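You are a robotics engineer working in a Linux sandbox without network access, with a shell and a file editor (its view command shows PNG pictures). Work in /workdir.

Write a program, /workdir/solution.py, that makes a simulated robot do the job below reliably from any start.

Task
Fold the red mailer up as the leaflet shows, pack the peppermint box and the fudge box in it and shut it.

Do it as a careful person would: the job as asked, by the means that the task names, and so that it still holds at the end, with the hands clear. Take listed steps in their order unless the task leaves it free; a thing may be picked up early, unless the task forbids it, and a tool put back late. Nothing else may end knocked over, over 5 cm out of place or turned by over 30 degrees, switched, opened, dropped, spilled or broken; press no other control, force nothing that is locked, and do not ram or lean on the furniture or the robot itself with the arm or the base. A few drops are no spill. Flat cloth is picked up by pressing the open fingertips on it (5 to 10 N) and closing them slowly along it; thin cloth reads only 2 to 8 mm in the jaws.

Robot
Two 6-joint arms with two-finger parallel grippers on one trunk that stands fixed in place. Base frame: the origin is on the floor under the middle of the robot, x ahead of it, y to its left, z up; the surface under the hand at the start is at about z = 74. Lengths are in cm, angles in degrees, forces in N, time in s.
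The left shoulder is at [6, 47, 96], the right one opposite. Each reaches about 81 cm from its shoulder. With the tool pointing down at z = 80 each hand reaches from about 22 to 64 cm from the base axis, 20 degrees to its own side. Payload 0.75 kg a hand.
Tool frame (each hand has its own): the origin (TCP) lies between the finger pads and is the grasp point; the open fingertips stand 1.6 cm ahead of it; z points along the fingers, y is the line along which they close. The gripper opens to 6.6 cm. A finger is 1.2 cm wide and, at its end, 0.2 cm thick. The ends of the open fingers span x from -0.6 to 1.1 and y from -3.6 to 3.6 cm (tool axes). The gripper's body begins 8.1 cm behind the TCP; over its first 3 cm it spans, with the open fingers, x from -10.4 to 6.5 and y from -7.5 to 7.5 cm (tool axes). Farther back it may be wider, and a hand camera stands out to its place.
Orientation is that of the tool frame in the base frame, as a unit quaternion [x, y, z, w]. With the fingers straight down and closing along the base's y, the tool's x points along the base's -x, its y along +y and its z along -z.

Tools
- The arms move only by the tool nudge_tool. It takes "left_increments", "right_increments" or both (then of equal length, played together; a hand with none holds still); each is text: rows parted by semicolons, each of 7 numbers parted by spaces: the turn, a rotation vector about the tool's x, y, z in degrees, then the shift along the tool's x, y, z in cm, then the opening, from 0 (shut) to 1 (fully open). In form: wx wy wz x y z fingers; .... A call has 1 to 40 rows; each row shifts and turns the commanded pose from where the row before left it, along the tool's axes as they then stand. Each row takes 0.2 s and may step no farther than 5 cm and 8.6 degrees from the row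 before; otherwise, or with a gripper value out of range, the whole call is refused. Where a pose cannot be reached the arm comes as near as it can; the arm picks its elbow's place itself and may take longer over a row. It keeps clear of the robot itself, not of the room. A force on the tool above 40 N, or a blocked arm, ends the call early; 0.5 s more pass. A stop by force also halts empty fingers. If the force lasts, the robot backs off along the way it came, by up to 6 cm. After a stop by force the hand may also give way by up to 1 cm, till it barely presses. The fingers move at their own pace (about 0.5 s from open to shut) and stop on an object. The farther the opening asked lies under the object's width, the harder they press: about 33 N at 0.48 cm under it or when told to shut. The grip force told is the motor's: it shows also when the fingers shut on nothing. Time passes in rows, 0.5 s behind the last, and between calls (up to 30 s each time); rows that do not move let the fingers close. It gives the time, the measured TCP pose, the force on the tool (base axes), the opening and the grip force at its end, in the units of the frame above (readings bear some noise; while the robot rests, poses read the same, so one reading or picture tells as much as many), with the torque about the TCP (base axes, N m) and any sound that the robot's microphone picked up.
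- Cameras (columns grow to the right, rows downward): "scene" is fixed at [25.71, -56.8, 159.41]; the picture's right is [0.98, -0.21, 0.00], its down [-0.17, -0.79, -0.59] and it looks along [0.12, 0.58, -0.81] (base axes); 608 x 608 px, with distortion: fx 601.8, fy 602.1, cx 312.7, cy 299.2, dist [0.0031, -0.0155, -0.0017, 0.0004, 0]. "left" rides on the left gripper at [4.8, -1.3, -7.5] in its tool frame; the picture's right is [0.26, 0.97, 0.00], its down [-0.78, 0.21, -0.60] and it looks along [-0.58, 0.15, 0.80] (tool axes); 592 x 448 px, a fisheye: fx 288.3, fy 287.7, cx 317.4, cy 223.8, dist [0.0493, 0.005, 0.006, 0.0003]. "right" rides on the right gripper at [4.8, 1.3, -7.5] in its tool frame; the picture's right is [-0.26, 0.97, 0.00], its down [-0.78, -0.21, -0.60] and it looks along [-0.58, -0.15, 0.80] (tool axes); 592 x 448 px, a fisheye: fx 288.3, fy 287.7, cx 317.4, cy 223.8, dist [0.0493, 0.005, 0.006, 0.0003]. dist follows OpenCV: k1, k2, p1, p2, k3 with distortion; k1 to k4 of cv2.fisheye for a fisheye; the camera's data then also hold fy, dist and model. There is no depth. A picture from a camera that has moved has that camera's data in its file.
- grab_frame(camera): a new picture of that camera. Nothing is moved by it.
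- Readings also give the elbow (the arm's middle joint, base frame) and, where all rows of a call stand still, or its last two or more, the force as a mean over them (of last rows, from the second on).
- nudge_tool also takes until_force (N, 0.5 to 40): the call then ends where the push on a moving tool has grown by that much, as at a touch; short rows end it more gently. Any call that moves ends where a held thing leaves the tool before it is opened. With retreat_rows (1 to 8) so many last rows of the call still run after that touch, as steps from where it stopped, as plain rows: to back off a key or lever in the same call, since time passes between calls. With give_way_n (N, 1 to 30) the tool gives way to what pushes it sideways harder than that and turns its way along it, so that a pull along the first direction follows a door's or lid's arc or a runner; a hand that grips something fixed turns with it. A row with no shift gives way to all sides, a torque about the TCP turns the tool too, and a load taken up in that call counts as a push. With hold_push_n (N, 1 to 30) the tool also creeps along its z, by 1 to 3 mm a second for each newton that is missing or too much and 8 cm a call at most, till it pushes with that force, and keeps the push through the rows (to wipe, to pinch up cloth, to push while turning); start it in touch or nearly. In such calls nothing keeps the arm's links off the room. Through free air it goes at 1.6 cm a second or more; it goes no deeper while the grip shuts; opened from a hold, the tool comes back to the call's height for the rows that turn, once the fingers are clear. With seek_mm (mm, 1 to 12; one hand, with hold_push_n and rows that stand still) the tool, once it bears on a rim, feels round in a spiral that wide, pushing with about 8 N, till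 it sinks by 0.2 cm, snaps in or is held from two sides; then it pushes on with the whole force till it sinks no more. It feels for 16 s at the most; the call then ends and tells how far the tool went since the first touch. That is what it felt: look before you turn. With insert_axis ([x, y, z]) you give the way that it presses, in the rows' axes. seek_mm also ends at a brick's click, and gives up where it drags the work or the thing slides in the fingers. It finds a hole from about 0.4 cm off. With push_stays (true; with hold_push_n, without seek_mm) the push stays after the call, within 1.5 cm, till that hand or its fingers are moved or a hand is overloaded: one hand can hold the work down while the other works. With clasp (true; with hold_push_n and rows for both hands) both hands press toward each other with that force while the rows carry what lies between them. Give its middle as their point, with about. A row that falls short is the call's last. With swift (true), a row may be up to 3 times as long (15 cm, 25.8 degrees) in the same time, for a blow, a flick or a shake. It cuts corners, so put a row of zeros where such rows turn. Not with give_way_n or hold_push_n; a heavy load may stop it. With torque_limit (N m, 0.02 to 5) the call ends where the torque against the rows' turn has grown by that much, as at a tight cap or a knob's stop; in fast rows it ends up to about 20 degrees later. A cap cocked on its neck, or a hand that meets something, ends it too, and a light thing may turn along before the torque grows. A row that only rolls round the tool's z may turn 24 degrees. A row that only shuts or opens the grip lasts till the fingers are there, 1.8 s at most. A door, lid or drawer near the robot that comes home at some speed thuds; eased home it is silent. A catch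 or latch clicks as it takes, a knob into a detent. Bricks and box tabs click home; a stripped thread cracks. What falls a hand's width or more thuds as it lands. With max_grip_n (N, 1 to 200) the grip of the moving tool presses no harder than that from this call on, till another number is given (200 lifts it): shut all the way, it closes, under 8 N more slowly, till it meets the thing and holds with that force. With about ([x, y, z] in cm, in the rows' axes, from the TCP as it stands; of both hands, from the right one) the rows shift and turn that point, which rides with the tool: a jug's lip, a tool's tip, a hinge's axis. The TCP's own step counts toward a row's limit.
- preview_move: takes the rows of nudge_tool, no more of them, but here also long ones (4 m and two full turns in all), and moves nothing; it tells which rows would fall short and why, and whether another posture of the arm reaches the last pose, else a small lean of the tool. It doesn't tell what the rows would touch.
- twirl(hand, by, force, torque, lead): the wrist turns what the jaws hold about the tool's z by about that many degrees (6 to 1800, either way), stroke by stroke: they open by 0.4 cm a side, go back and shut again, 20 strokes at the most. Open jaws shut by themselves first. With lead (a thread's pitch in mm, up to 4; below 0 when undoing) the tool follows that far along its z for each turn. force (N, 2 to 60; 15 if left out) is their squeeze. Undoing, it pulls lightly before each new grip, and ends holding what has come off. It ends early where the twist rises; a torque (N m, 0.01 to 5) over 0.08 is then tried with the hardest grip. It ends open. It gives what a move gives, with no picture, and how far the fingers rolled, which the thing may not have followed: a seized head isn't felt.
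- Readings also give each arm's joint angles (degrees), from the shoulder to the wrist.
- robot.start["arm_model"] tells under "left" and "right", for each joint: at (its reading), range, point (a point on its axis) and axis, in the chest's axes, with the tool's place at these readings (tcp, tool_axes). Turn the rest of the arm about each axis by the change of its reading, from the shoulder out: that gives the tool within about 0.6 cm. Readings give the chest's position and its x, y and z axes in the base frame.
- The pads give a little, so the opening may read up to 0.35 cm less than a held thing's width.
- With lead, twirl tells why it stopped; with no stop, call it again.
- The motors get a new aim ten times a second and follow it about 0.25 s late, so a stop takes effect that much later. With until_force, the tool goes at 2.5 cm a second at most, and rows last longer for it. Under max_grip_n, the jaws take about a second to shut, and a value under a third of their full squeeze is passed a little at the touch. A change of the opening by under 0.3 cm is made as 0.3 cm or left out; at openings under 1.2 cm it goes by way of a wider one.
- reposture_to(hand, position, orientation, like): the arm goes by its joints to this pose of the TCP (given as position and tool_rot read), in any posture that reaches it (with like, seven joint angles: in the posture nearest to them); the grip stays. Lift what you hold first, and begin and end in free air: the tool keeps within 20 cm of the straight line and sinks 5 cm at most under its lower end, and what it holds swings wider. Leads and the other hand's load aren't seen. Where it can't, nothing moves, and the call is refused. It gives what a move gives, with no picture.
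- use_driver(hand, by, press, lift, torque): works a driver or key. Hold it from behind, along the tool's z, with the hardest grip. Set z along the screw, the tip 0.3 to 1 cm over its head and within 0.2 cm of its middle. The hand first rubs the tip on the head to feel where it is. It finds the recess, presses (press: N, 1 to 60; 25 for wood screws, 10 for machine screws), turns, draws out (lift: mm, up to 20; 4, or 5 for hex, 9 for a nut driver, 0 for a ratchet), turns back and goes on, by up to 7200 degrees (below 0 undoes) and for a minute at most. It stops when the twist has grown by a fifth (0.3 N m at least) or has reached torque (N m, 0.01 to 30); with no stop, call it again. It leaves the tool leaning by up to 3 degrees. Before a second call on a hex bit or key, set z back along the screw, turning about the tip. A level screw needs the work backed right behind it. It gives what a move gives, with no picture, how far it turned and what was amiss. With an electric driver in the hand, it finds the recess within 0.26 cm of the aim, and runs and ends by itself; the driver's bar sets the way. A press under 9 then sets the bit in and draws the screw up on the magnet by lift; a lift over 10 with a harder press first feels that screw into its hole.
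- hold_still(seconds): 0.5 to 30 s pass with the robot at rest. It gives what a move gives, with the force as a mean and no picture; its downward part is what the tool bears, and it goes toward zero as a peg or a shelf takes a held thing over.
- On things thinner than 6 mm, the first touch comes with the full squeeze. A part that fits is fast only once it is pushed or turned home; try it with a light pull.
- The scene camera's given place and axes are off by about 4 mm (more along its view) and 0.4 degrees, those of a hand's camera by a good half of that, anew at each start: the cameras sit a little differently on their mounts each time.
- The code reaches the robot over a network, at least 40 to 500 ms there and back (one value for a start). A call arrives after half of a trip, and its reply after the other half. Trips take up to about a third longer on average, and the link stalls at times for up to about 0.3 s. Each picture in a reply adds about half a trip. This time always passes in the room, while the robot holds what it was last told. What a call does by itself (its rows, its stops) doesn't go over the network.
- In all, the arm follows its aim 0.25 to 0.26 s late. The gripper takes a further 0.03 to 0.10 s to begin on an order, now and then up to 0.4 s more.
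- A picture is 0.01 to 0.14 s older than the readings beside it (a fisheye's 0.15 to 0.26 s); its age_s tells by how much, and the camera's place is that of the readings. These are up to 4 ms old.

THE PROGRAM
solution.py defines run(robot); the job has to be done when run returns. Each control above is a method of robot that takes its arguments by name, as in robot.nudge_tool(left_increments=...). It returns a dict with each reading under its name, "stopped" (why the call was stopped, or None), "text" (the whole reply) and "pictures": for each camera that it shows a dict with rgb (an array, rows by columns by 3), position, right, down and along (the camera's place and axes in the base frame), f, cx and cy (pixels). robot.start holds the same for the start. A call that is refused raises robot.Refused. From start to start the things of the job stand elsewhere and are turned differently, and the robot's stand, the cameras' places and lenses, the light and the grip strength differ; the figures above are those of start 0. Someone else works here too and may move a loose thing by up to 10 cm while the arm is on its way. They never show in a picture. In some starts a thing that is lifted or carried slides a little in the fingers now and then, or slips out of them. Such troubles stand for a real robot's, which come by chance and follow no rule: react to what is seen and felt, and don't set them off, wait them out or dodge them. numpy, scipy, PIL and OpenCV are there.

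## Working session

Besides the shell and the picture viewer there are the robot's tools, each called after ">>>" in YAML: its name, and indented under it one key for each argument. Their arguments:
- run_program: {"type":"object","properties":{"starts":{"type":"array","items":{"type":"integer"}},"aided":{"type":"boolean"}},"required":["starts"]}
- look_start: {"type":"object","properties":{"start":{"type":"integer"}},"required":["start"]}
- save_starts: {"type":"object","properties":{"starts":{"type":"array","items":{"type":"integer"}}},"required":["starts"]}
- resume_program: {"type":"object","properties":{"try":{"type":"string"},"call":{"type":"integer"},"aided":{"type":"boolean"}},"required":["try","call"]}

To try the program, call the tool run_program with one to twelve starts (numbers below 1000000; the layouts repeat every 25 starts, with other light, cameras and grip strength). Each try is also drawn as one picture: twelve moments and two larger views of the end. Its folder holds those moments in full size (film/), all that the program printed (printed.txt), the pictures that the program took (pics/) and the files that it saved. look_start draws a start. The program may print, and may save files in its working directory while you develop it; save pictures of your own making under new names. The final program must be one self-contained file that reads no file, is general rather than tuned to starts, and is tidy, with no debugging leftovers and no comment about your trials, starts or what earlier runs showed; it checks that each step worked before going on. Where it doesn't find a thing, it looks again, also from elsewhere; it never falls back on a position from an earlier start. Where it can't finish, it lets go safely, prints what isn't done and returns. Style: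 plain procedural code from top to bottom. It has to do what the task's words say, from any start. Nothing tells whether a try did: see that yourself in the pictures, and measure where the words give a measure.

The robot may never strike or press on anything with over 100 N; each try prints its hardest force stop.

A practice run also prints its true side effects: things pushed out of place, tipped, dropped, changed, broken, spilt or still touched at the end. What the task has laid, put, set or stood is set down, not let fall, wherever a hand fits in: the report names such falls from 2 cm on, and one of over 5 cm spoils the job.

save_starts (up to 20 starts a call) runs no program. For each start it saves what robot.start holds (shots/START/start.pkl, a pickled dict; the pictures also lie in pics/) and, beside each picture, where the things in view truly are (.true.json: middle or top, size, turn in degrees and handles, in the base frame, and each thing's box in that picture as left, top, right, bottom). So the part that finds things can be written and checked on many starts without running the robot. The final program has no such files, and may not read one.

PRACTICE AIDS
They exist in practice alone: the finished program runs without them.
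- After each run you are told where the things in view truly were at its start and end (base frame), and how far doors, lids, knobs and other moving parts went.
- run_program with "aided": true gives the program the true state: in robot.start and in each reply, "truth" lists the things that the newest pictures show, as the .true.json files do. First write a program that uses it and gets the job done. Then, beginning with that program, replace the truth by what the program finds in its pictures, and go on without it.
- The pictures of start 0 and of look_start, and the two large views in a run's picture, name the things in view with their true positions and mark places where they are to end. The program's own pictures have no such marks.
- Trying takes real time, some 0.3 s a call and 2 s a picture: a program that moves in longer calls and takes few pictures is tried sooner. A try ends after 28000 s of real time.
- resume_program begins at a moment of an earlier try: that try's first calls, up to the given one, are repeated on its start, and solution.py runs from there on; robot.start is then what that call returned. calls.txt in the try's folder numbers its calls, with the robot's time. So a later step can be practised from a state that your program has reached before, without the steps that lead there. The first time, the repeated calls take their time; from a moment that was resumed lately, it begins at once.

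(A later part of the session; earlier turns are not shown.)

```bash
cd /workdir && cat src/f_fold.py; cat off.py fake.py exp.py mk.sh
```

```text
# ---------------------------------------------------------------- the back ears
FLAT_PLACE = A([31.2, -4, -2 * RAD])


def lift_ear(hand):
    """Bends a flat back ear up: one fingertip, set on the table, closes onto the cut edge and carries it up."""
    outward, R = A([0., SIDE[hand], 0]), leaning(hand, 7)
    outside = stance((8.3, SIDE[hand] * 15.5, 0), R, 1, SIDE[hand])
    move(hand, shifted(outside, 8 * UP), shifted(outside, 1.5 * UP))
    settle(hand, tries=1)
    move(hand, shifted(outside, 0.6 * UP), step=0.3)
    move(hand, shifted(outside, -0.2 * UP), step=0.1)
    set_grip(hand, 0, squeeze=15)
    state('closed', [hand])
    start, opening = where(hand)[0], max(width(hand) / (2 * JAW) - 0.2, 0.1)
    S['arm'][hand]['opening'] = opening
    ways = [np.cos(a) * outward + np.sin(a) * UP for a in np.linspace(4, 48, 12) * RAD]
    move(hand, *[(start + 5.38 * (way - outward), R, opening, -8 * way) for way in ways], step=0.16, squeeze=7)
    state('arc', [hand])
    set_grip(hand, 1)
    move(hand, shifted(aimed(hand), 2.7 * outward), step=1)


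def lay_ear_over(hand):
    """Goes under a lifted back ear and lays it right over, so that it springs back to upright."""
    s, ear = SIDE[hand], hand + ' back ear'

    def at(angle, reach=3.9):
        point = on_panel(ear, (8.3, s * (EAR + reach), 0), **{ear: angle})
        return stance(point, leaning(hand, np.interp(angle, [50, 130], [45, 25])), 0.6, s)
    hold_down(other(hand), 8.3, -s * 3, 22)
    if S['fold'][ear] < 15:
        lift_ear(hand)
    move(hand, at(22, 8), at(7, 7))
    move(hand, at(9, 5), at(18, 4.2), *map(at, np.linspace(30, 174, 17)), step=0.6)
    state('pushed')
    wait(3)
    move(hand, *map(at, np.linspace(174, 75, 10)), step=0.8)
    move(hand, drawn_back(aimed(hand), 9))
    lift_off(other(hand), by=12)


def fold_back_ear(hand):
    ear = hand + ' back ear'
    for attempt in range(5):
        drag_to(FLAT_PLACE, 2.5)
        if not tried(lay_ear_over, hand):
            withdraw(*HANDS)
        locate(HANDS, OVER_BLANK, (), angles_of(ear, 0, 10, 20, 35, 55, 100))
        if S['fold'][ear] == 100:
            return
        note('RETRY', ear, S['fold'][ear])
    raise Trouble('the %s does not fold' % ear)


def lay_out():
    """Slides the blank to where both hands can work on it."""
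    locate(HANDS, OVER_BLANK)
    drag_to(FLAT_PLACE, 1)


# ---------------------------------------------------------------- the front wall
PINCH_HEIGHT = 4.1


def ear_grip(hand, angle, lag, shallow=0):
    """The stance that pinches a folded back ear with the back wall at an angle; the hand leans by that less lag."""
    ear = hand + ' back ear'
    point = on_panel(ear, (8.7, SIDE[hand] * (EAR + 2.7), CARD / 2), back=angle, floor=0, **{ear: 90})
    return drawn_back(stance(point, ry((lag - angle) * RAD) @ leaning(hand, 0)), shallow)


def swing_back_wall(hand, start, end, *grip):
    move(hand, *[ear_grip(hand, angle, *grip) for angle in np.linspace(start, end, 19)], step=0.5)


def front_grip(hand, tip, angle, height=PINCH_HEIGHT):
    """The stance that pinches the front wall from its top edge, with the floor tipped up by some angle."""
    s = SIDE[hand]
    R = tool([np.cos(4 * RAD), -s * np.sin(4 * RAD), 0], [0, 0, s])
    return riding('front', stance((-FLOOR - height, s * 1.4, CARD / 2), R), floor=tip, front=angle)


def front_approach(hand, tip, short, opening):
    """The hand short of the tipped, unfolded front wall, steep enough to clear the robot's platform."""
    point = on_panel('front', (-FLOOR - PINCH_HEIGHT - short, SIDE[hand] * 1.4, CARD / 2), floor=tip, front=0)
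    return stance(point, front_grip(hand, 63, 0)[1], opening)


def tip_up(hand):
    """Creases the back wall by its ear, then lays it down again, which tips floor and front wall off the table."""
    helper, start = other(hand), S['fold']['back']
    hold_down(helper, -4.5, SIDE[helper] * 3, 30)
    move(hand, shifted(ear_grip(hand, start, 30), [1, 0, 6.5], opening=0.8))
    if not pinch(hand, ear_grip(hand, start, 30), 1, run_up=1.5):
        return False
    swing_back_wall(hand, start, 85, 30)
    state('raised')
    wait(15)
    swing_back_wall(hand, 85, 46, 30)
    lift_off(helper, by=12)
    move(helper, front_approach(helper, 42, 6.6, 1))
    swing_back_wall(hand, 46, -2, 30)
    return pinches(hand, 1)


def take_front_wall(hand):
    for attempt in range(3):
        scan(look(hand), [{'floor': tip, 'back': tip} for tip in range(26, 58)])
        tip = S['fold']['floor']
        state('tipped %d' % tip)
        move(hand, front_approach(hand, tip, 3.6, 0.75), front_approach(hand, tip, 0, 0.75), step=1.2)
        set_grip(hand, 0)
        state('pinched')
        if pinches(hand, 1):
            return True
        note('RETRY front pinch')
        set_grip(hand, 0.75)
        move(hand, front_approach(hand, 42, 6.6, 1), step=1.2)
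    return False


def overfold_front_wall(hand):
    """Bends the front wall far over, so that it stays nearly upright, and holds the mailer by it."""
    helper, s, tip = other(hand), SIDE[hand], S['fold']['floor']
    set_grip(helper, 0.8)
    move(helper, shifted(aimed(helper), 6 * UP), shifted(aimed(helper), [0, -s * 16, 9]))
    settle(helper)

    def carry(keys, height, press):
        steps = [key for a, b in zip(keys, keys[1:]) for key in np.linspace(a, b, 6)[1:]]
        move(hand, *[shifted(carried(front_grip(hand, *key[:2], height), key[2:]), 0, -press * UP) for key in steps],
             step=0.6)
        place_mailer(*keys[-1][2:])
        state('carried')
        if not pinches(hand, 1):
            raise Trouble('the front wall slipped out of the fingers')
    near, there = (30.5, s * 5, s * 8 * RAD), (36, s * 2, s * 10 * RAD)
    carry([(tip - 4, 67 - tip, *mailer_place()), (25, 58, 32, *near[1:]), (8, 84, *near), (3, 90, *near)],
          PINCH_HEIGHT, 0)
    set_down(hand, 5)
    height = where(hand)[0][2] - CARD / 2
    carry([(0, 93, *near), (0, 125, *near), (0, 148, *near)], height, 3)
    for force in (8, 11):
        tried(move, hand, shifted(aimed(hand), 0, -force * UP))
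        wait(30)
        state('held')
    carry([(0, 148, *near), (2, 105, *near), (2, 100, *there), (0, 88, *there)], height, 0)
    S['fold'].update(floor=0, front=88, back=18)
    grip = shifted(aimed(hand), 0, -3 * UP)
    leaned = [pivoted(grip, drawn_back(grip, 0.8)[0], rx(-s * lean * RAD)) for lean in (0, 26, 23)]
    move(hand, *leaned, squeeze=8)
    move(hand, leaned[-1], squeeze=200)
    set_down(hand, 3)


def fold_front_wall():
    for attempt in range(3):
        if tried(tip_up, 'right') and tried(take_front_wall, 'left'):
            return overfold_front_wall('left')
        note('RETRY tip up')
        withdraw(*HANDS)
        S['fold']['floor'] = 0
        locate(HANDS, OVER_BLANK, (), angles_of('back', *range(0, 50, 4)))
        drag_to(FLAT_PLACE, 1)
    raise Trouble('the front wall cannot be taken')


# ---------------------------------------------------------------- the front ears and the back wall
BACK_UPRIGHT = 86


def sweep_and_clamp(hand, path, point):
    """One finger of the open gripper sweeps a tab round; closing then clamps it against its wall, at a point."""
    move(hand, path[0], step=1.2)
    move(hand, *path[1:], step=0.6)
    state('swept')
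    move(hand, stance(point, path[0][1]), step=0.4, squeeze=10)
    set_grip(hand, 0)
    state('clamped')
    return pinches(hand, 2)


def ear_sweep(hand):
    return [stance((u, SIDE[hand] * v, 3), leaning(hand, 30, 0, 90), 0.85, -SIDE[hand])
            for u, v in ((-8.6, 12.6), (-6.3, 12.6), (-3.6, 12.2), (-2, 10.2), (-1.9, 8), (-2.6, 6.5))]


def clamp_front_ear(hand):
    s = SIDE[hand]
    for attempt in range(3):
        move(hand, shifted(ear_sweep(hand)[0], [3, s * 4, 10], opening=1))
        check(hand, ('front', 'back'))
        move(hand, shifted(ear_sweep(hand)[0], [0, s * 2, 4]))
        if tried(sweep_and_clamp, hand, ear_sweep(hand), (-5.45, s * 6.5, 3)):
            S['fold'][hand + ' front ear'] = 172
            return
        note('RETRY front ear')
        withdraw(hand)
    raise Trouble('the %s front ear does not fold' % hand)


def leave_front_ear(hand):
    """Lets a clamped ear spring back along the inner finger, while the outer one keeps the front wall upright."""
    s, R = SIDE[hand], ear_sweep(hand)[0][1]
    for v, opening in ((6.5, 0.48), (8, 0.59), (10.2, 0.58)):
        move(hand, stance((-FLOOR - CARD / 2, s * v, 3), R, opening, s), step=0.3)
    move(hand, shifted(aimed(hand), [-1, s * 5, 10], opening=1))
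    S['fold'][hand + ' front ear'] = 100


def raise_back_wall(hand):
    """Turns the back wall upright by its ear, with the hand's camera clear of the front wall.

    A wall that lies too low for such a grip is first bent up and let go, so that it comes to rest higher."""
    def grip(lean):
        return min(S['fold']['back'] + lean, 57), 0.7
    for attempt in range(6):
        move(hand, drawn_back(ear_grip(hand, S['fold']['back'], *grip(15)), 7.3, 1))
        check(hand, ('back', hand + ' back ear'), angles_of('back', *range(8, 90, 6)))
        back = S['fold']['back']
        if tried(pinch, hand, ear_grip(hand, back, *grip(26)), 1):
            if back > 29 - 3 * attempt:
                swing_back_wall(hand, back, BACK_UPRIGHT, *grip(26))
                move(hand, shifted(aimed(hand), -0.2 * UP), step=0.1)
                S['fold'].update({'back': BACK_UPRIGHT, hand + ' back ear': 90})
                state('back upright')
                return
            swing_back_wall(hand, back, back + 60, *grip(26))
            state('back bent')
            wait(15)
            swing_back_wall(hand, back + 60, 35, *grip(26))
            S['fold']['back'] = 32
        back_off(hand, 8)
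    raise Trouble('the %s back ear cannot be taken' % hand)


def stand_back_wall(hand):
    """Folds the far front ear in, and raises the back wall while that ear is held."""
    helper = other(hand)
    clamp_front_ear(helper)
    back_off(hand, 7)
    raise_back_wall(hand)
    leave_front_ear(helper)
    check(helper, ('front', 'back', helper + ' front ear', helper + ' back ear'), angles_of('back', *range(46, 100, 6)))
    keep_back_wall(hand)


def fit_back_wall(views):
    """Takes on the back wall's angle that most edges agree with: upright, if that does about as well."""
    place, fits = mailer_place(), []
    for angle in range(BACK_UPRIGHT, 39, -12):
        place_mailer(*place)
        S['fold']['back'] = angle
        count = fit_mailer(views, ('back',)).sum() + 10 * (angle == BACK_UPRIGHT)
        fits.append((count, S['fold']['back'], *mailer_place()))
    _, S['fold']['back'], *place = max(fits)
    place_mailer(*place)


def keep_back_wall(hand):
    """Keeps the held back wall just short of upright, clear of the side wall's top, as the other hand sees it."""
    for attempt in range(3):
        fit_back_wall(look(other(hand)))
        belief('back seen')
        miss = BACK_UPRIGHT - S['fold']['back']
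        if pinches(hand, 1) and 22 < np.arcsin(aimed(hand)[1][0, 2]) / RAD + miss < 41:
            if abs(miss) > 1.2:
                move(hand, pivoted(aimed(hand), A([FLOOR, 0, CARD / 2]), ry(-miss * RAD)), step=0.2)
            S['fold']['back'] = BACK_UPRIGHT
            return
        note('RETRY back wall', miss)
        back_off(hand, 8)
        S['fold']['back'] = 40
        raise_back_wall(hand)
    raise Trouble('the back wall does not stand')


# ---------------------------------------------------------------- the side walls
# Angles of the outer wall, the top strip and the inner wall in the shapes that a side wall rests in.
FLAT, LIFTED, STANDING, HALF_ROLLED, CLOSED = (0, 0, 0), (22, 2, 1), (48, 5, 3), (52, 36, 72), (90, 88, 92)
# Angles of the inner wall as it is rolled down, and how far from its crease the finger is then.
ROLL = (30, 5.1), (48, 5.4), (62, 5.5)


def side_creases(hand, shape):
    return {hand + ' ' + name: angle for name, angle in zip(('outer', 'top', 'inner'), shape)}


def on_side(hand, shape, u, reach):
    """A point on the outer face of an inner wall."""
    return on_panel(hand + ' inner', (u, SIDE[hand] * (16.8 + reach), 0), **side_creases(hand, shape))


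def start_side(hand):
    """Goes under a side wall while the other hand tips the mailer, and bends it up until it stays standing."""
    s, helper = SIDE[hand], other(hand)

    def at(outer, bend, lean):
        R = ry(-np.interp(outer, [35, 88], [0, 22]) * RAD) @ leaning(hand, lean)
        return stance(on_side(hand, (outer, bend, bend), -2, 4.4), R, 0.6, s)
    under, grip = stance([-2, s * 22, 0.6], leaning(hand, 45), 0.6, s), aimed(helper)
    path = [at(*key) for key in ((8, 4, 45), (20, 5, 45), (35, 7, 45), (55, 8, 40), (75, 9, 30), (88, 14, 20))]
    move(hand, shifted(under, [0, s * 4, 7]), shifted(under, [0, s * 3.5, 0.5]))
    move(helper, shifted(pivoted(grip, A([0, -s * SIDE_WALL, 0]), rx(s * 5 * RAD)), 0.2 * UP), step=0.3)
    try:
        settle(hand, tries=1)
        move(hand, shifted(under, [0, s * 2, 0]), under, path[0], step=0.6)
        state('under')
    finally:
        move(helper, grip, step=0.3)
    move(hand, *path[1:], step=0.6)
    state('pushed')
    wait(3)
    move(hand, *path[:1:-1], step=1)
    move(hand, shifted(aimed(hand), [0, s * 4, 7]))


def rolling(hand, shape, reach=4.8, backed=False):
    """The stance with the inner finger on the inner wall, and the outer one wide open or backing the outer wall."""
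    point = on_side(hand, shape, 0, reach)
    opening = (SIDE_WALL + 0.5 - abs(point[1])) / (2 * JAW) if backed else 1
    return stance(point, wall_grip(hand, 0, 0, 14)[1], opening, SIDE[hand])


def roll_side(hand):
    """Pushes a standing side wall upright and rolls its inner wall over the ears."""
    first = shifted(rolling(hand, (42, 3, 3)), [0, SIDE[hand] * 2.5, 0])
    move(hand, shifted(first, 7 * UP), first)
    settle(hand, tries=2)
    shapes = (60, 7, 7), (75, 9, 9), (88, 15, 12), (89, 45, 12), (88, 70, 12), (88, 95, 12)
    move(hand, *[rolling(hand, shape) for shape in shapes], step=0.6)
    move(hand, *[rolling(hand, (88, 95, inner), reach) for inner, reach in ROLL], step=0.6)
    close_side(hand)


def roll_side_again(hand):
    """Pushes a half rolled side wall upright with the outer finger, so that the inner one comes onto it."""
    s = SIDE[hand]
    outside, inside = (ry(-14 * RAD) @ leaning(hand, 24, 0, roll) for roll in (218, 204))
    move(hand, stance((0, s * 19, 12), outside, 1, -s), stance((0, s * 18, 4.5), outside, 1, -s))
    settle(hand, tries=1)
    move(hand, stance((0, s * 10.3, 5.2), inside, 0.9, -s), step=0.5)
    state('upright')
    move(hand, *[rolling(hand, (88, 95, inner), reach, True) for inner, reach in ((12, 4.6), *ROLL)], step=0.25)
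    close_side(hand)


def close_side(hand):
    """Draws the inner wall's foot across the floor, pinches the double wall and strokes its tabs into their slots."""
    s, R = SIDE[hand], wall_grip(hand, 0, 0, 14)[1]
    state('rolled')
    for v, opening in ((7.4, 0.6), (7.72, 0.4), (8.04, 0.3), (8.36, 0.2), (8.54, 0.2)):
        move(hand, stance((0, s * v, 1.2), R, min(opening, aimed(hand)[2]), s), step=0.25, squeeze=200)
    state('drawn')
    move(hand, stance((0, s * EAR, 1.2), R), step=0.25, squeeze=10)
    wait(1)
    state('pinched g%.0f' % S['reading'][hand + '_grip_force'])
    for force in (12, 17, 22, 24):
        if S['clicks'] or where(hand)[0][2] < 0.6:
            break
        move(hand, pressing(hand, force), step=0.05, squeeze=10)
        wait(0.5)
        state('stroked %d' % S['clicks'])
    move(hand, pressing(hand, 0))
    v = where(hand)[0][1]
    set_grip(hand, 0.5)
    move(hand, stance((0.3, v, 9), R, 0.5), step=1)
    state('released')


def press_side(hand):
    """Presses on the top of a closed side wall, which takes its tabs home."""
    top = stance((-1, SIDE[hand] * 9.3, 6.7), ry(-22 * RAD) @ leaning(hand, 0, 0, 90))
    move(hand, shifted(top, 2.5 * UP))
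    settle(hand, tries=2)
    move(hand, shifted(top, 0.8 * UP), step=0.6)
    move(hand, shifted(top, -0.1 * UP), step=0.15)
    for force in (10, 18, 24):
        move(hand, pressing(hand, force), step=0.05)
        state('pressed %d' % S['clicks'])
    wait(2)
    lift_off(hand)


def fold_side(hand, keep_hold):
    """Folds a side wall, step by step as it is seen to stand, until its tabs have clicked and are pressed home."""
    steps = {FLAT: start_side, LIFTED: start_side, STANDING: roll_side, HALF_ROLLED: roll_side_again,
             CLOSED: press_side}
    S['clicks'], presses, clicked = 0, 0, False
    for attempt in range(10):
        move(hand, shifted(aimed(hand), max(13 - aimed(hand)[0][2], 0) * UP, opening=1), viewing(hand, *OVER_CORNER))
        check(hand, (), [side_creases(hand, shape) for shape in steps])
        shape = tuple(S['fold'][name] for name in side_creases(hand, FLAT))
        state('seen %s' % (shape,))
        if shape == CLOSED and (clicked and presses or presses == 3):
            S['fold'].update({hand + ' front ear': 90, hand + ' back ear': 90})
            return
        if shape != CLOSED:
            keep_hold(other(hand))
        clicked = S['clicks'] > 0
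        if not tried(steps[shape], hand):
            withdraw(hand)
        presses = presses + 1 if shape == CLOSED else 0
    raise Trouble('the %s side wall does not lock' % hand)


def keep_side_wall(hand):
    if not pinches(hand, 2):
        note('RETRY side hold')
        withdraw(hand)
        locate([hand], OVER_CORNER)
        take_wall(hand, 0, 3, 14)


def hand_over(hand):
    """Takes the mailer by the finished side wall, turns it for the other hand, and has that fold its front ear."""
    helper = other(hand)
    take_wall(hand, 0, 3, 14)
    back_off(helper, 7)
    move(helper, shifted(aimed(helper), [0, SIDE[helper] * 6, 6]))
    carry_to(hand, A([38, SIDE[hand] * 2, SIDE[hand] * 9 * RAD]))
    keep_side_wall(hand)
    S['fold'][helper + ' back ear'] = 95
    clamp_front_ear(helper)
    wait(3)
    leave_front_ear(helper)


def set_out_for_packing(hand):
    carry_to(hand, PACKING_PLACE)
    back_off(hand, 9)
    stand_by(*HANDS)


import pickle,glob,json
from solution import *
import solution
def load(path):
    d=pickle.load(open(glob.glob(path)[0],'rb')); S.clear(); S.update(d['S']); vs=[]
    for v in d['views']:
        S['reading']=d['S']['reading']; w=prepared(v,'scene'); w.update(name=v['name'],q=v['q']); vs.append(w)
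    return vs
def true_place(n):
    T={t['name']:t for t in json.load(open(f'/workdir/shots/{n}/pics/000_scene.true.json'))['things']}
    c=A(T['red mailer']['centre'][:2]); P=[];Q=[]
    inv={v:k for k,v in MY.items()}
    for k,t in T.items():
        if 'handles' in t and 'flap' not in k:
            nm=inv[SH[k]]; s=SIDE[nm.split()[0]]
            Q.append((0,s*22.23) if 'inner' in nm else (18.63,s*13.3) if 'wing' in nm else (8.28 if 'back' in nm else -8.28,s*13.94)); P.append(t['handles'][0][:2])
    P=A(P)-c;Q=A(Q); a=np.arctan2((Q[:,0]*P[:,1]-Q[:,1]*P[:,0]).sum(),(P*Q).sum())
    return A([*c,a])

# ---- gripper clearance checker (tool axes, origin at the mid tip)
def _box(x0,x1,y0,y1,d0,d1,h=0.7):
    g=np.stack(np.meshgrid(*[np.linspace(a,b,int(abs(b-a)/h)+2) for a,b in((x0,x1),(y0,y1),(-d0,-d1))]),-1).reshape(-1,3)
    return g
def grip_points(o):
    P=[];N=[]
    for f in(1,-1):
        for d in np.arange(0,9.7,0.25):
            w=min(0.5+0.315*d,2.85);t=min(0.2+0.4*d,2.4)
            for x in np.linspace(-w,w,int(2*w/0.3)+2):
                for y in np.linspace(0,t,int(t/0.3)+2): P.append((x,f*(JAW*o+y),-d));N.append('f%+d'%f)
    for n,b in(('rail',(-3,3,-7.5,7.5,9.7,12.7)),('body',(-3,3,-4,4,12.7,22)),('cam',(3,6.5,-3,3,9,12.5)),('big',(-10.4,-3,-2.5,2.5,10,15))):
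        g=_box(*b);P+=list(g);N+=[n]*len(g)
    return A(P),A(N)
_GP={}
def clear(hand,st,lim=0.8,**changed):
    o=round(st[2],2)
    if o not in _GP:_GP[o]=grip_points(o)
    L,N=_GP[o];P=L@st[1].T+st[0];out=[]
    fr=panel_frames({**S['fold'],**changed})
    for name in PANELS:
        R,t=fr[name];Q=(P-t)@R;dz=np.abs(Q[:,2]-.15)-.15;i=np.flatnonzero(dz<lim)
        if not len(i):continue
        poly=A(PANELS[name][3]);a=poly;b=np.roll(poly,-1,0);e=b-a;q=Q[i,:2][:,None]-a
        tt=np.clip((q*e).sum(-1)/(e*e).sum(-1),0,1);de=np.linalg.norm(q-tt[...,None]*e,axis=-1).min(1)
        cr=e[:,0]*q[...,1]-e[:,1]*q[...,0];ins=(cr>=0).all(1)|(cr<=0).all(1)
        d=np.where(ins,dz[i],np.hypot(de,np.maximum(dz[i],0)))
        if d.min()<lim:
            j=i[d<max(d.min(),0)+0.03];k=j[np.argmin(L[j,2])]
            out.append('%s %.1f(%s d%.1f)'%(MY.get(name,name),d.min(),N[k],-L[k,2]))
    k=P[:,2].argmin()
    if P[k,2]<lim:out.append('table %.1f(%s d%.1f)'%(P[k,2],N[k],-L[k,2]))
    B=P@S['axes'].T+S['origin'];m=np.maximum(B[:,0]-17,B[:,2]-83)
    if m.min()<2:out.append('platform %.1f(%s)'%(m.min(),N[m.argmin()]))
    try:
        R=S['axes']@st[1];q=np.round(joints_for(hand,S['origin']+S['axes']@st[0]-TIP*R[:,2],R)/RAD).astype(int)
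        bad=np.any(q*RAD<LOWEST)or np.any(q*RAD>HIGHEST)
        out.append('q'+str(q.tolist())+(' BAD' if bad else ''))
    except Trouble: out.append('UNREACHABLE')
    return '; '.join(out)
def pts(st):
    o=round(st[2],2)
    if o not in _GP:_GP[o]=grip_points(o)
    return _GP[o][0][::5]@st[1].T+st[0]
def apart(a,b):
    from scipy.spatial import cKDTree
    return cKDTree(pts(a)).query(pts(b))[0].min()
def margin(hand,st,skip=1.5,body=2.3,fold=None,stride=3):
    """least clearance of all but the tip; also joint check"""
    o=round(st[2],2)
    if o not in _GP:_GP[o]=grip_points(o)
    L,N=_GP[o];L=L[::stride];L=L[L[:,2]<-skip];P=L@st[1].T+st[0]
    best=min((P[:,2]-np.where(L[:,2]<-8.9,body,0)).min(),3)
    B=P@S['axes'].T+S['origin'];best=min(best,np.maximum(B[:,0]-17,B[:,2]-83).min()-1)
    fr=panel_frames({**S['fold'],**(fold or {})})
    for name in PANELS:
        R,t=fr[name];Q=(P-t)@R;dz=np.abs(Q[:,2]-.15)-.15;i=np.flatnonzero(dz<best)
        if not len(i):continue
        poly=A(PANELS[name][3]);a=poly;b=np.roll(poly,-1,0);e=b-a;q=Q[i,:2][:,None]-a
        tt=np.clip((q*e).sum(-1)/(e*e).sum(-1),0,1);de=np.linalg.norm(q-tt[...,None]*e,axis=-1).min(1)
        cr=e[:,0]*q[...,1]-e[:,1]*q[...,0];ins=(cr>=0).all(1)|(cr<=0).all(1)
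        best=min(best,np.where(ins,dz[i],np.hypot(de,np.maximum(dz[i],0))).min())
    return best
def joints(hand,st):
    try:
        R=S['axes']@st[1];q=joints_for(hand,S['origin']+S['axes']@st[0]-TIP*R[:,2],R)
    except Trouble: return None
    if np.any(q<LOWEST+.1)or np.any(q>HIGHEST-.05) or q[4]<15*RAD: return None
    return np.round(q/RAD).astype(int)
"""kinematic dry run of the steps: python errors, joint limits, platform clearance"""
import sys,os; os.makedirs('/tmp/fk',exist_ok=True)
from off import *
import solution as M
os.chdir('/tmp/fk'); open('log.txt','w')
class Fake:
    Refused=KeyError
    def __init__(s,n):
        s.start=pickle.load(open(f'/workdir/shots/{n}/start.pkl','rb')); s.n=0; s.t=0; s.w={h:6.6 for h in HANDS}
        s.pose={h:(A(s.start[h+'_position'],float),Rot.from_quat(s.start[h+'_tool_rot']).as_matrix()) for h in HANDS}; s.worst={}
    def rep(s):
        r=dict(stopped=None,text='',clock=s.t)
        for h in HANDS:
            p,R=chain(h,S['arm'][h]['aim'])[:2]
            r.update({h+'_position':p,h+'_tool_rot':Rot.from_matrix(R).as_quat(),h+'_width':s.w[h],h+'_wrist_force':[0,0,0],h+'_grip_force':0})
        return r
    def nudge_tool(s,**k):
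        for h in HANDS:
            if h+'_increments' in k:
                rows=k[h+'_increments'].split(';'); s.w[h]=float(rows[-1].split()[-1])*6.6; n=len(rows)
        s.t+=0.2*n+0.8; return s.rep()
    def hold_still(s,seconds): s.t+=seconds; return s.rep()
    def grab_frame(s,camera): return s.rep()
_row=M.row_to; LOG=[]
def trail():
    f=sys._getframe(2); out=[]
    while f and len(out)<2:
        if f.f_code.co_name not in('move','tried','move_together','<module>'): out.append('%s:%d'%(f.f_code.co_name,f.f_lineno))
        f=f.f_back
    return '<'.join(out)
def row_to(hand,q,opening,push):
    st=stance_of(hand,q); st=(st[0],st[1],round(opening,1),push); o=aimed(other(hand)); LOG.append((hand,q.copy(),st,dict(S['fold']),mailer_place(),(o[0],o[1],round(o[2],1)),sys._getframe(2).f_code.co_name if sys._getframe(2).f_code.co_name!='move' else sys._getframe(3).f_code.co_name,sys._getframe(1).f_locals.get('step',0),trail()))
    return _row(hand,q,opening,push)
M.row_to=row_to
M.look=lambda *n:[]; M.pinches=lambda h,l:True
def refit(views,creases,choices):
    for c in choices:
        k=next(iter(c[0]))
        if 'outer' in k: S['fold'].update(side_creases(k.split()[0],SEQ.pop(0))); S['clicks']=2*(S['fold'][k]==90)
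        elif k.endswith('back ear'): S['fold'][k]=100
        elif k=='lid': S['fold']['lid']=LID.pop(0)
    return True
M.refit=refit; M.scan=lambda v,c:S['fold'].update(floor=43,back=43); M.fit_back_wall=lambda v:S['fold'].update(back=86)
SEQ=[]; LID=[]
def platform(st,place):
    L=grip_points(st[2])[0][::7] if st[2] not in GP else GP[st[2]]; GP[st[2]]=L
    B=(L@st[1].T+st[0])@rz(place[2]).T+[*place[:2],74]; return np.maximum(B[:,0]-17,B[:,2]-83).min()
GP={}
def report(name):
    out=''
    for h in HANDS:
        L=[l for l in LOG if l[0]==h]
        if not L: continue
        Q=A([l[1] for l in L])/RAD; jump=np.abs(np.diff(Q,axis=0)).max() if len(Q)>1 else 0
        out+=f" {h[0]}: lo{np.round(Q.min(0)).astype(int)[[1,3,4,5]]} hi{np.round(Q.max(0)).astype(int)[[1,3,4,5]]} jump{jump:.0f} plat{min(platform(l[2],l[4]) for l in L):.1f}"
    ap=min([(apart(l[2],l[5]),l[6]) for l in LOG[::4]] or [(0,'')]); print('%-7s t=%4.0f'%(name,S['robot'].t),out,'apart %.1f %s'%ap)
    if name in sys.argv:
        seen={}; keepf=S['fold']
        for l in LOG[::2]:
            S['fold']=l[3]; m=margin(l[0],l[2],skip=4,body=0)
            if m<seen.get((l[0],l[6]),(0.8,))[0]: seen[l[0],l[6]]=(m,np.round(l[2][0],1),clear(l[0],l[2]))
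        S['fold']=keepf
        for k,v in seen.items(): print('    ',k,'%.1f'%v[0],*v[1:])
    if 'audit' in sys.argv:
        seen={}; keepf=S['fold']; keepp=mailer_place()
        for l in LOG:
            if l[7]<2: continue
            S['fold']=l[3]; m=margin(l[0],l[2],skip=-1,body=0,stride=2)
            if m<seen.get((l[0],l[8]),(1.6,))[0]: seen[l[0],l[8]]=(m,np.round(l[2][0],1),clear(l[0],l[2],lim=1.6).split('; q')[0][:90])
        S['fold']=keepf
        for k,v in seen.items():
            if not k[1].startswith('set_grip'): print('    ',k[0][0],k[1],'%.1f'%v[0],*v[1:])
    LOG.clear()
if __name__=='__main__':
    set_up(Fake(3)); place_mailer(*true_place(3)); S['sweets']={'peppermint box':A([49,42,1.6]),'fudge box':A([49,-42,1.6])}
    M.sight=lambda name,v,o,a,span:(0.1,A([0.,0,0])); M.holds=lambda h,n:True
    M.sight_on_table=lambda name,v:(0.1,A([49,42 if name[0]=='p' else -42,1.6]))
    _w=M.width; M.width=lambda h:3.0 if 'shut'==CUR else _w(h)
    for name,(_,step,*args) in list(zip(NAMES,STEPS))[1:]:
        CUR=name; SEQ[:]=[FLAT,STANDING,HALF_ROLLED,CLOSED,CLOSED,CLOSED]; LID[:]=[0,0,30,80,90]
        try: step(*args)
        except Trouble as e: print('TROUBLE',name,e)
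        report(name)
    print(os.popen('grep -E "RETRY|posture" log.txt').read())
STOP=None
#!/bin/bash
cd /workdir; cat src/[a-z]_*.py src/dev.py $1 > solution.py; python3 -c "import solution"
```

```bash
cd /workdir && ls runs | tail -30; grep -n -A40 "== flap done" runs/083_start113/log.txt | cut -c1-220; grep -n -A30 "== flap done" runs/083_start115/log.txt | cut -c1-220; ls runs/083_start113 runs/083_start113/film
```

```text
080_start43
080_start7
080_start8
080_start9
081_start104
081_start109
081_start20
081_start24
081_start7
081_start8
082_start112
082_start113
082_start114
082_start115
082_start116
082_start117
082_start118
082_start119
082_start120
082_start121
082_start122
082_start123
083_start112
083_start113
083_start115
083_start117
084_start113
085_start113
086_start117
087_start117
135:== flap done, call 525, t=1059 M(-0.7,-0.3,0.1,y-1,t0) B=90 F=91 T=65 |l -1.6,14.8,20.3 e-0.5,-0.2,0.1 f12 |r -1.2,-9.3,4.0 e0.4,0.0,0.0 f5 w0.87 
136-pinched M(-0.8,-0.3,0.2,y-2,t0) B=90 F=90 T=65 |l -1.7,14.9,20.5 e-0.6,-0.1,0.3 f10 |r 5.5,-6.9,11.7 e-0.2,-0.1,-0.2 f7 w0.21 
137-swept M(-1.1,-2.9,0.3,y8,t1) B=90 F=90 T=65 lw=25 rw=6 |l 7.1,8.1,11.9 e1.6,2.5,-0.0 f33 |r 7.0,-8.3,11.8 e1.2,-1.5,-0.1 f17 w0.45 
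138-clamped M(-1.5,-1.0,0.2,y4,t1) B=90 F=90 T=65 lw=14 rw=1 |l 6.0,5.6,11.9 e0.5,0.4,0.0 f13 |r 5.5,-7.0,11.9 e-0.3,-0.2,-0.0 f7 w0.27 
139-RETRY wing
140-swept M(-0.8,-1.0,0.4,y-1,t2) B=90 F=90 T=65 lw=146 rw=2 |l 5.7,5.8,12.0 e0.1,0.2,0.1 f15 |r 5.9,-7.1,12.2 e0.1,-0.3,0.3 f7 w0.21 
141-clamped M(-0.4,-0.8,0.5,y-3,t2) B=90 F=90 T=65 lw=172 rw=2 |l 5.6,5.1,12.0 e0.1,-0.1,0.1 f12 w0.78 |r 5.9,-7.1,12.3 e0.1,-0.3,0.4 f6 w0.21 
142-swept M(-0.4,-0.6,0.1,y-2,t0) B=90 F=90 T=65 lw=172 rw=138 |l 5.6,5.1,11.8 e0.1,-0.1,-0.1 f5 w0.78 |r 5.5,-5.7,11.8 e-0.0,-0.1,-0.1 f17 
143-clamped M(-0.4,-0.7,0.1,y-2,t0) B=90 F=90 T=65 lw=172 rw=172 |l 5.5,5.0,11.8 e-0.0,-0.2,-0.1 f4 w0.75 |r 5.8,-5.2,11.8 e0.3,-0.0,-0.1 f13 w0.81 
144-== wings done, call 565, t=1138 M(-0.3,-0.7,0.1,y-2,t0) B=90 F=90 L=-1 T=65 lw=103 rw=101 |l 5.4,18.7,15.5 e-0.0,0.2,-0.4 f12 |r 5.4,-18.4,16.0 e-0.0,0.1,0.1 f15 
145-fit 0.78 [40.5 -0.7 -4.3] M(-0.9,-0.4,y-1) F=90/nan B=90/nan L=-4/-1 T=68/nan
146-lid seen -4 M(-0.9,-0.4,0.1,y-1,t0) p(1.6,-0.8,1.1,y87,t0) f(0.6,-0.1,2.9,y88,t0) L=-1 lw=103 rw=101 |l -2.1,17.3,8.6 e-0.3,0.0,-0.4 f5 |r -1.3,-16.7,9.0 e0.1,0.1,0.0 f6 
147-fit 0.74 [40.3 -0.6 -3.6] M(-0.7,-0.6,y-1) F=90/90 B=90/90 L=-4/-1 T=68/65
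148-pinched M(-0.5,-0.8,0.1,y-0,t0) p(1.8,-1.0,1.1,y88,t0) f(0.8,-0.4,2.9,y88,t0) B=90 F=90 L=-1 T=65 lw=103 |l -0.9,9.4,4.2 e0.3,-0.1,0.2 f13 w0.87 |r -10.0,-35.3,20.4 e0.1,-0.2,0.4 f8 
149-fit 0.85 [37.6  0.   1.7] M(-0.7,-0.4,y-2) F=90/90 B=90/90 L=-1/-1 T=68/65
150-fit 0.79 [37.7 -0.   1.1] M(-0.8,-0.3,y-1) F=90/nan B=90/nan L=-5/nan T=68/nan
151-squeezed M(-0.8,-0.2,0.1,y-1,t0) p(1.5,-0.6,1.1,y87,t0) f(0.7,0.0,2.9,y87,t0) B=91 L=10 T=115 lw=103 rw=101 |l 2.4,1.4,15.6 e-0.2,-0.1,0.2 f1 w3.45 |r -0.4,-16.7,9.1 e0.4,0.2,0.1 f5 
152-swung M(-0.4,0.3,0.1,y-2,t0) f(1.0,0.5,2.9,y86,t0) B=91 F=90 L=77 T=115 lw=103 rw=101 |l -3.8,1.7,7.9 e-0.3,0.2,-0.6 f6 w2.85 |r -0.4,-16.7,9.0 e0.4,0.2,0.0 f3 
153-opened M(-0.5,0.2,0.1,y-1,t0) f(0.9,0.5,2.9,y88,t0) F=89 L=75 T=101 lw=103 rw=101 |l -5.1,1.6,8.7 e0.3,-0.1,0.3 f12 |r -0.4,-16.7,9.0 e0.4,0.2,-0.0 f3 
154-pressed M(-0.5,0.2,0.1,y-1,t0) f(0.9,0.5,2.9,y87,t0) F=89 L=92 T=88 lw=103 rw=101 |l -5.3,2.0,6.4 e0.1,0.3,0.3 f18 |r -0.4,-16.7,9.0 e0.4,0.2,-0.0 f3 
155-fit 0.90 [37.9  0.4  1.4]  F=90/89 B=90/91 L=92/92 T=90/88
156-lid seen 92 M(-0.8,-0.2,0.1,y-1,t0) B=91 F=89 L=92 T=88 lw=103 rw=101 |l -1.2,16.6,9.0 e-0.0,0.0,0.0 f5 w6.36 |r -1.2,-17.3,9.3 e0.1,0.1,0.3 f15 
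157-== shut done, call 613, t=1267 M(-0.8,-0.2,0.1,y-1,t0) B=91 F=89 L=92 T=88 lw=103 rw=101 |l -1.3,16.7,8.9 e-0.1,0.1,-0.1 f4 w6.36 |r -1.3,-17.3,9.3 e0.1,0.1,0.3 f12 
179:== flap done, call 565, t=1083 M(-0.5,0.0,0.1,y-1,t0) B=90 F=90 T=67 |l -1.2,14.3,20.9 e-0.3,-0.5,0.8 f11 |r -1.2,-9.5,3.8 e0.3,-0.4,-0.2 f5 w0.87 
180-pinched M(-0.5,-0.1,0.1,y-1,t0) B=90 F=90 T=67 |l -1.3,14.4,21.1 e-0.4,-0.4,1.0 f7 |r 5.6,-6.7,12.0 e0.1,0.1,0.1 f15 w0.20 
181-swept M(-0.7,-0.5,0.2,y0,t0) B=90 F=90 T=67 lw=142 |l 5.4,5.9,11.9 e0.1,0.3,0.0 f18 |r 5.6,-7.0,12.0 e-0.0,-0.2,0.1 f9 w0.22 
182-clamped M(-0.4,-0.3,0.2,y-1,t0) B=90 F=90 T=67 lw=172 |l 5.2,5.2,12.0 e-0.1,-0.0,0.1 f16 w0.73 |r 5.6,-7.0,12.1 e0.0,-0.2,0.2 f8 w0.20 
183-swept M(-0.3,-0.3,0.1,y-1,t0) B=90 F=90 T=67 lw=172 rw=138 |l 5.4,5.2,11.9 e0.1,0.0,0.0 f7 w0.73 |r 5.2,-5.7,12.0 e-0.2,-0.1,0.1 f15 
184-clamped M(-0.4,-0.5,0.1,y-1,t0) B=90 F=90 T=67 lw=172 rw=172 |l 5.3,5.0,11.9 e-0.0,-0.2,0.0 f5 w0.73 |r 5.4,-5.1,11.9 e0.1,0.1,0.0 f14 w0.81 
185-== wings done, call 596, t=1142 M(-0.0,-0.6,0.1,y0,t0) B=90 F=90 L=-1 T=67 lw=103 rw=100 |l 5.2,18.6,15.8 e-0.1,0.1,-0.1 f11 |r 5.3,-18.7,16.2 e0.0,-0.2,0.3 f14 
186-fit 0.77 [40.5 -1.1 -2.5] M(-0.5,0.0,y0) F=90/90 B=90/90 L=-3/-1 T=68/67
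187-lid seen -3 M(-0.5,0.0,0.1,y0,t0) f(1.0,0.5,2.9,y90,t0) B=90 F=90 L=-1 T=67 lw=103 rw=100 |l -1.7,17.5,9.0 e-0.1,-0.0,0.0 f7 |r -1.4,-16.4,9.4 e0.1,0.1,0.4 f6 
188-fit 0.87 [40.6 -1.  -0.6] M(-0.6,-0.1,y-1) F=90/90 B=90/90 L=-1/-1 T=68/67
189-pinched M(-0.6,-0.3,0.2,y-1,t0) f(1.0,0.1,2.9,y90,t0) B=90 F=90 L=-1 T=67 lw=103 |l -0.8,9.3,4.2 e0.4,-0.2,0.2 f17 w0.87 |r -12.3,-34.2,20.4 e-0.1,-0.0,0.4 f8 
190-fit 0.81 [37.7  0.3  1.4] M(-0.6,-0.1,y-1) F=90/90 B=90/90 L=-1/-1 T=68/67
191-fit 0.83 [37.6  0.2 -0.1] M(-0.5,0.0,y0) F=90/90 B=90/90 L=-4/-1 T=68/nan
192-squeezed M(-0.5,0.0,0.1,y0,t0) f(1.1,0.5,2.9,y90,t0) B=91 F=90 L=9 T=115 lw=103 rw=100 |l 2.4,1.5,15.4 e-0.2,0.0,-0.0 f20 w3.81 |r -0.5,-16.9,8.8 e0.0,0.0,-0.2 f5 
193-swung M(1.3,0.3,0.1,y-3,t0) f(2.6,0.8,2.9,y88,t0) B=91 F=90 L=84 T=95 lw=103 rw=100 |l -4.1,1.8,7.7 e-0.5,0.3,-0.8 f6 w1.01 |r -0.5,-16.8,8.7 e0.0,0.0,-0.3 f4 
194-opened M(1.4,0.3,0.1,y-3,t0) f(2.7,0.7,2.9,y88,t0) B=91 F=90 L=85 T=94 lw=103 rw=100 |l -5.9,1.6,7.8 e0.4,-0.1,0.2 f14 |r -0.5,-16.8,8.7 e0.0,0.0,-0.3 f2 
195-pressed M(1.4,0.3,0.1,y-3,t0) f(2.7,0.7,2.9,y88,t0) F=89 L=92 T=88 lw=103 rw=100 |l -6.1,2.1,6.2 e0.1,0.4,0.2 f17 |r -0.5,-16.8,8.7 e0.0,0.1,-0.3 f3 
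196-fit 0.87 [39.5  0.3 -2.9]  F=90/89 B=90/nan L=93/92 T=90/88
197-lid seen 93 F=89 L=92 T=88 lw=103 rw=100 |l -3.9,16.7,8.8 e-0.2,0.1,-0.2 f6 |r -1.9,-17.1,9.6 e0.2,0.1,0.6 f14 
198-== shut done, call 644, t=1269 F=89 L=92 T=88 lw=103 rw=100 |l -4.0,16.8,8.7 e-0.3,0.1,-0.3 f5 |r -1.9,-17.1,9.6 e0.1,0.1,0.6 f11 
runs/083_start113:
calls.txt
calls_log.txt
ck_1058.6.pkl
ck_1137.7.pkl
ck_1267.1.pkl
ck_138.7.pkl
ck_211.8.pkl
ck_285.0.pkl
ck_46.4.pkl
ck_462.4.pkl
ck_558.0.pkl
ck_682.0.pkl
ck_731.1.pkl
ck_850.0.pkl
ck_866.6.pkl
ck_89.9.pkl
ck_922.9.pkl
ck_981.1.pkl
film
film.png
log.txt
pics
printed.txt
solution.py
v_fit_1012.pkl
v_fit_1055.pkl
v_fit_1144.pkl
v_fit_1152.pkl
v_fit_1176.pkl
v_fit_118.pkl
v_fit_1183.pkl
v_fit_1263.pkl
v_fit_135.pkl
v_fit_208.pkl
v_fit_282.pkl
v_fit_468.pkl
v_fit_489.pkl
v_fit_530.pkl
v_fit_553.pkl
v_fit_562.pkl
v_fit_599.pkl
v_fit_651.pkl
v_fit_679.pkl
v_fit_706.pkl
v_fit_736.pkl
v_fit_772.pkl
v_fit_819.pkl
v_fit_847.pkl
v_fit_891.pkl
v_fit_914.pkl
v_fit_951.pkl
v_fit_96.pkl
v_fit_972.pkl
v_survey_41.pkl

runs/083_start113/film:
00_0s.png
01_443s.png
02_652s.png
03_802s.png
04_849s.png
05_939s.png
06_991s.png
07_1093s.png
08_1122s.png
09_1163s.png
10_1218s.png
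11_1273s.png
```

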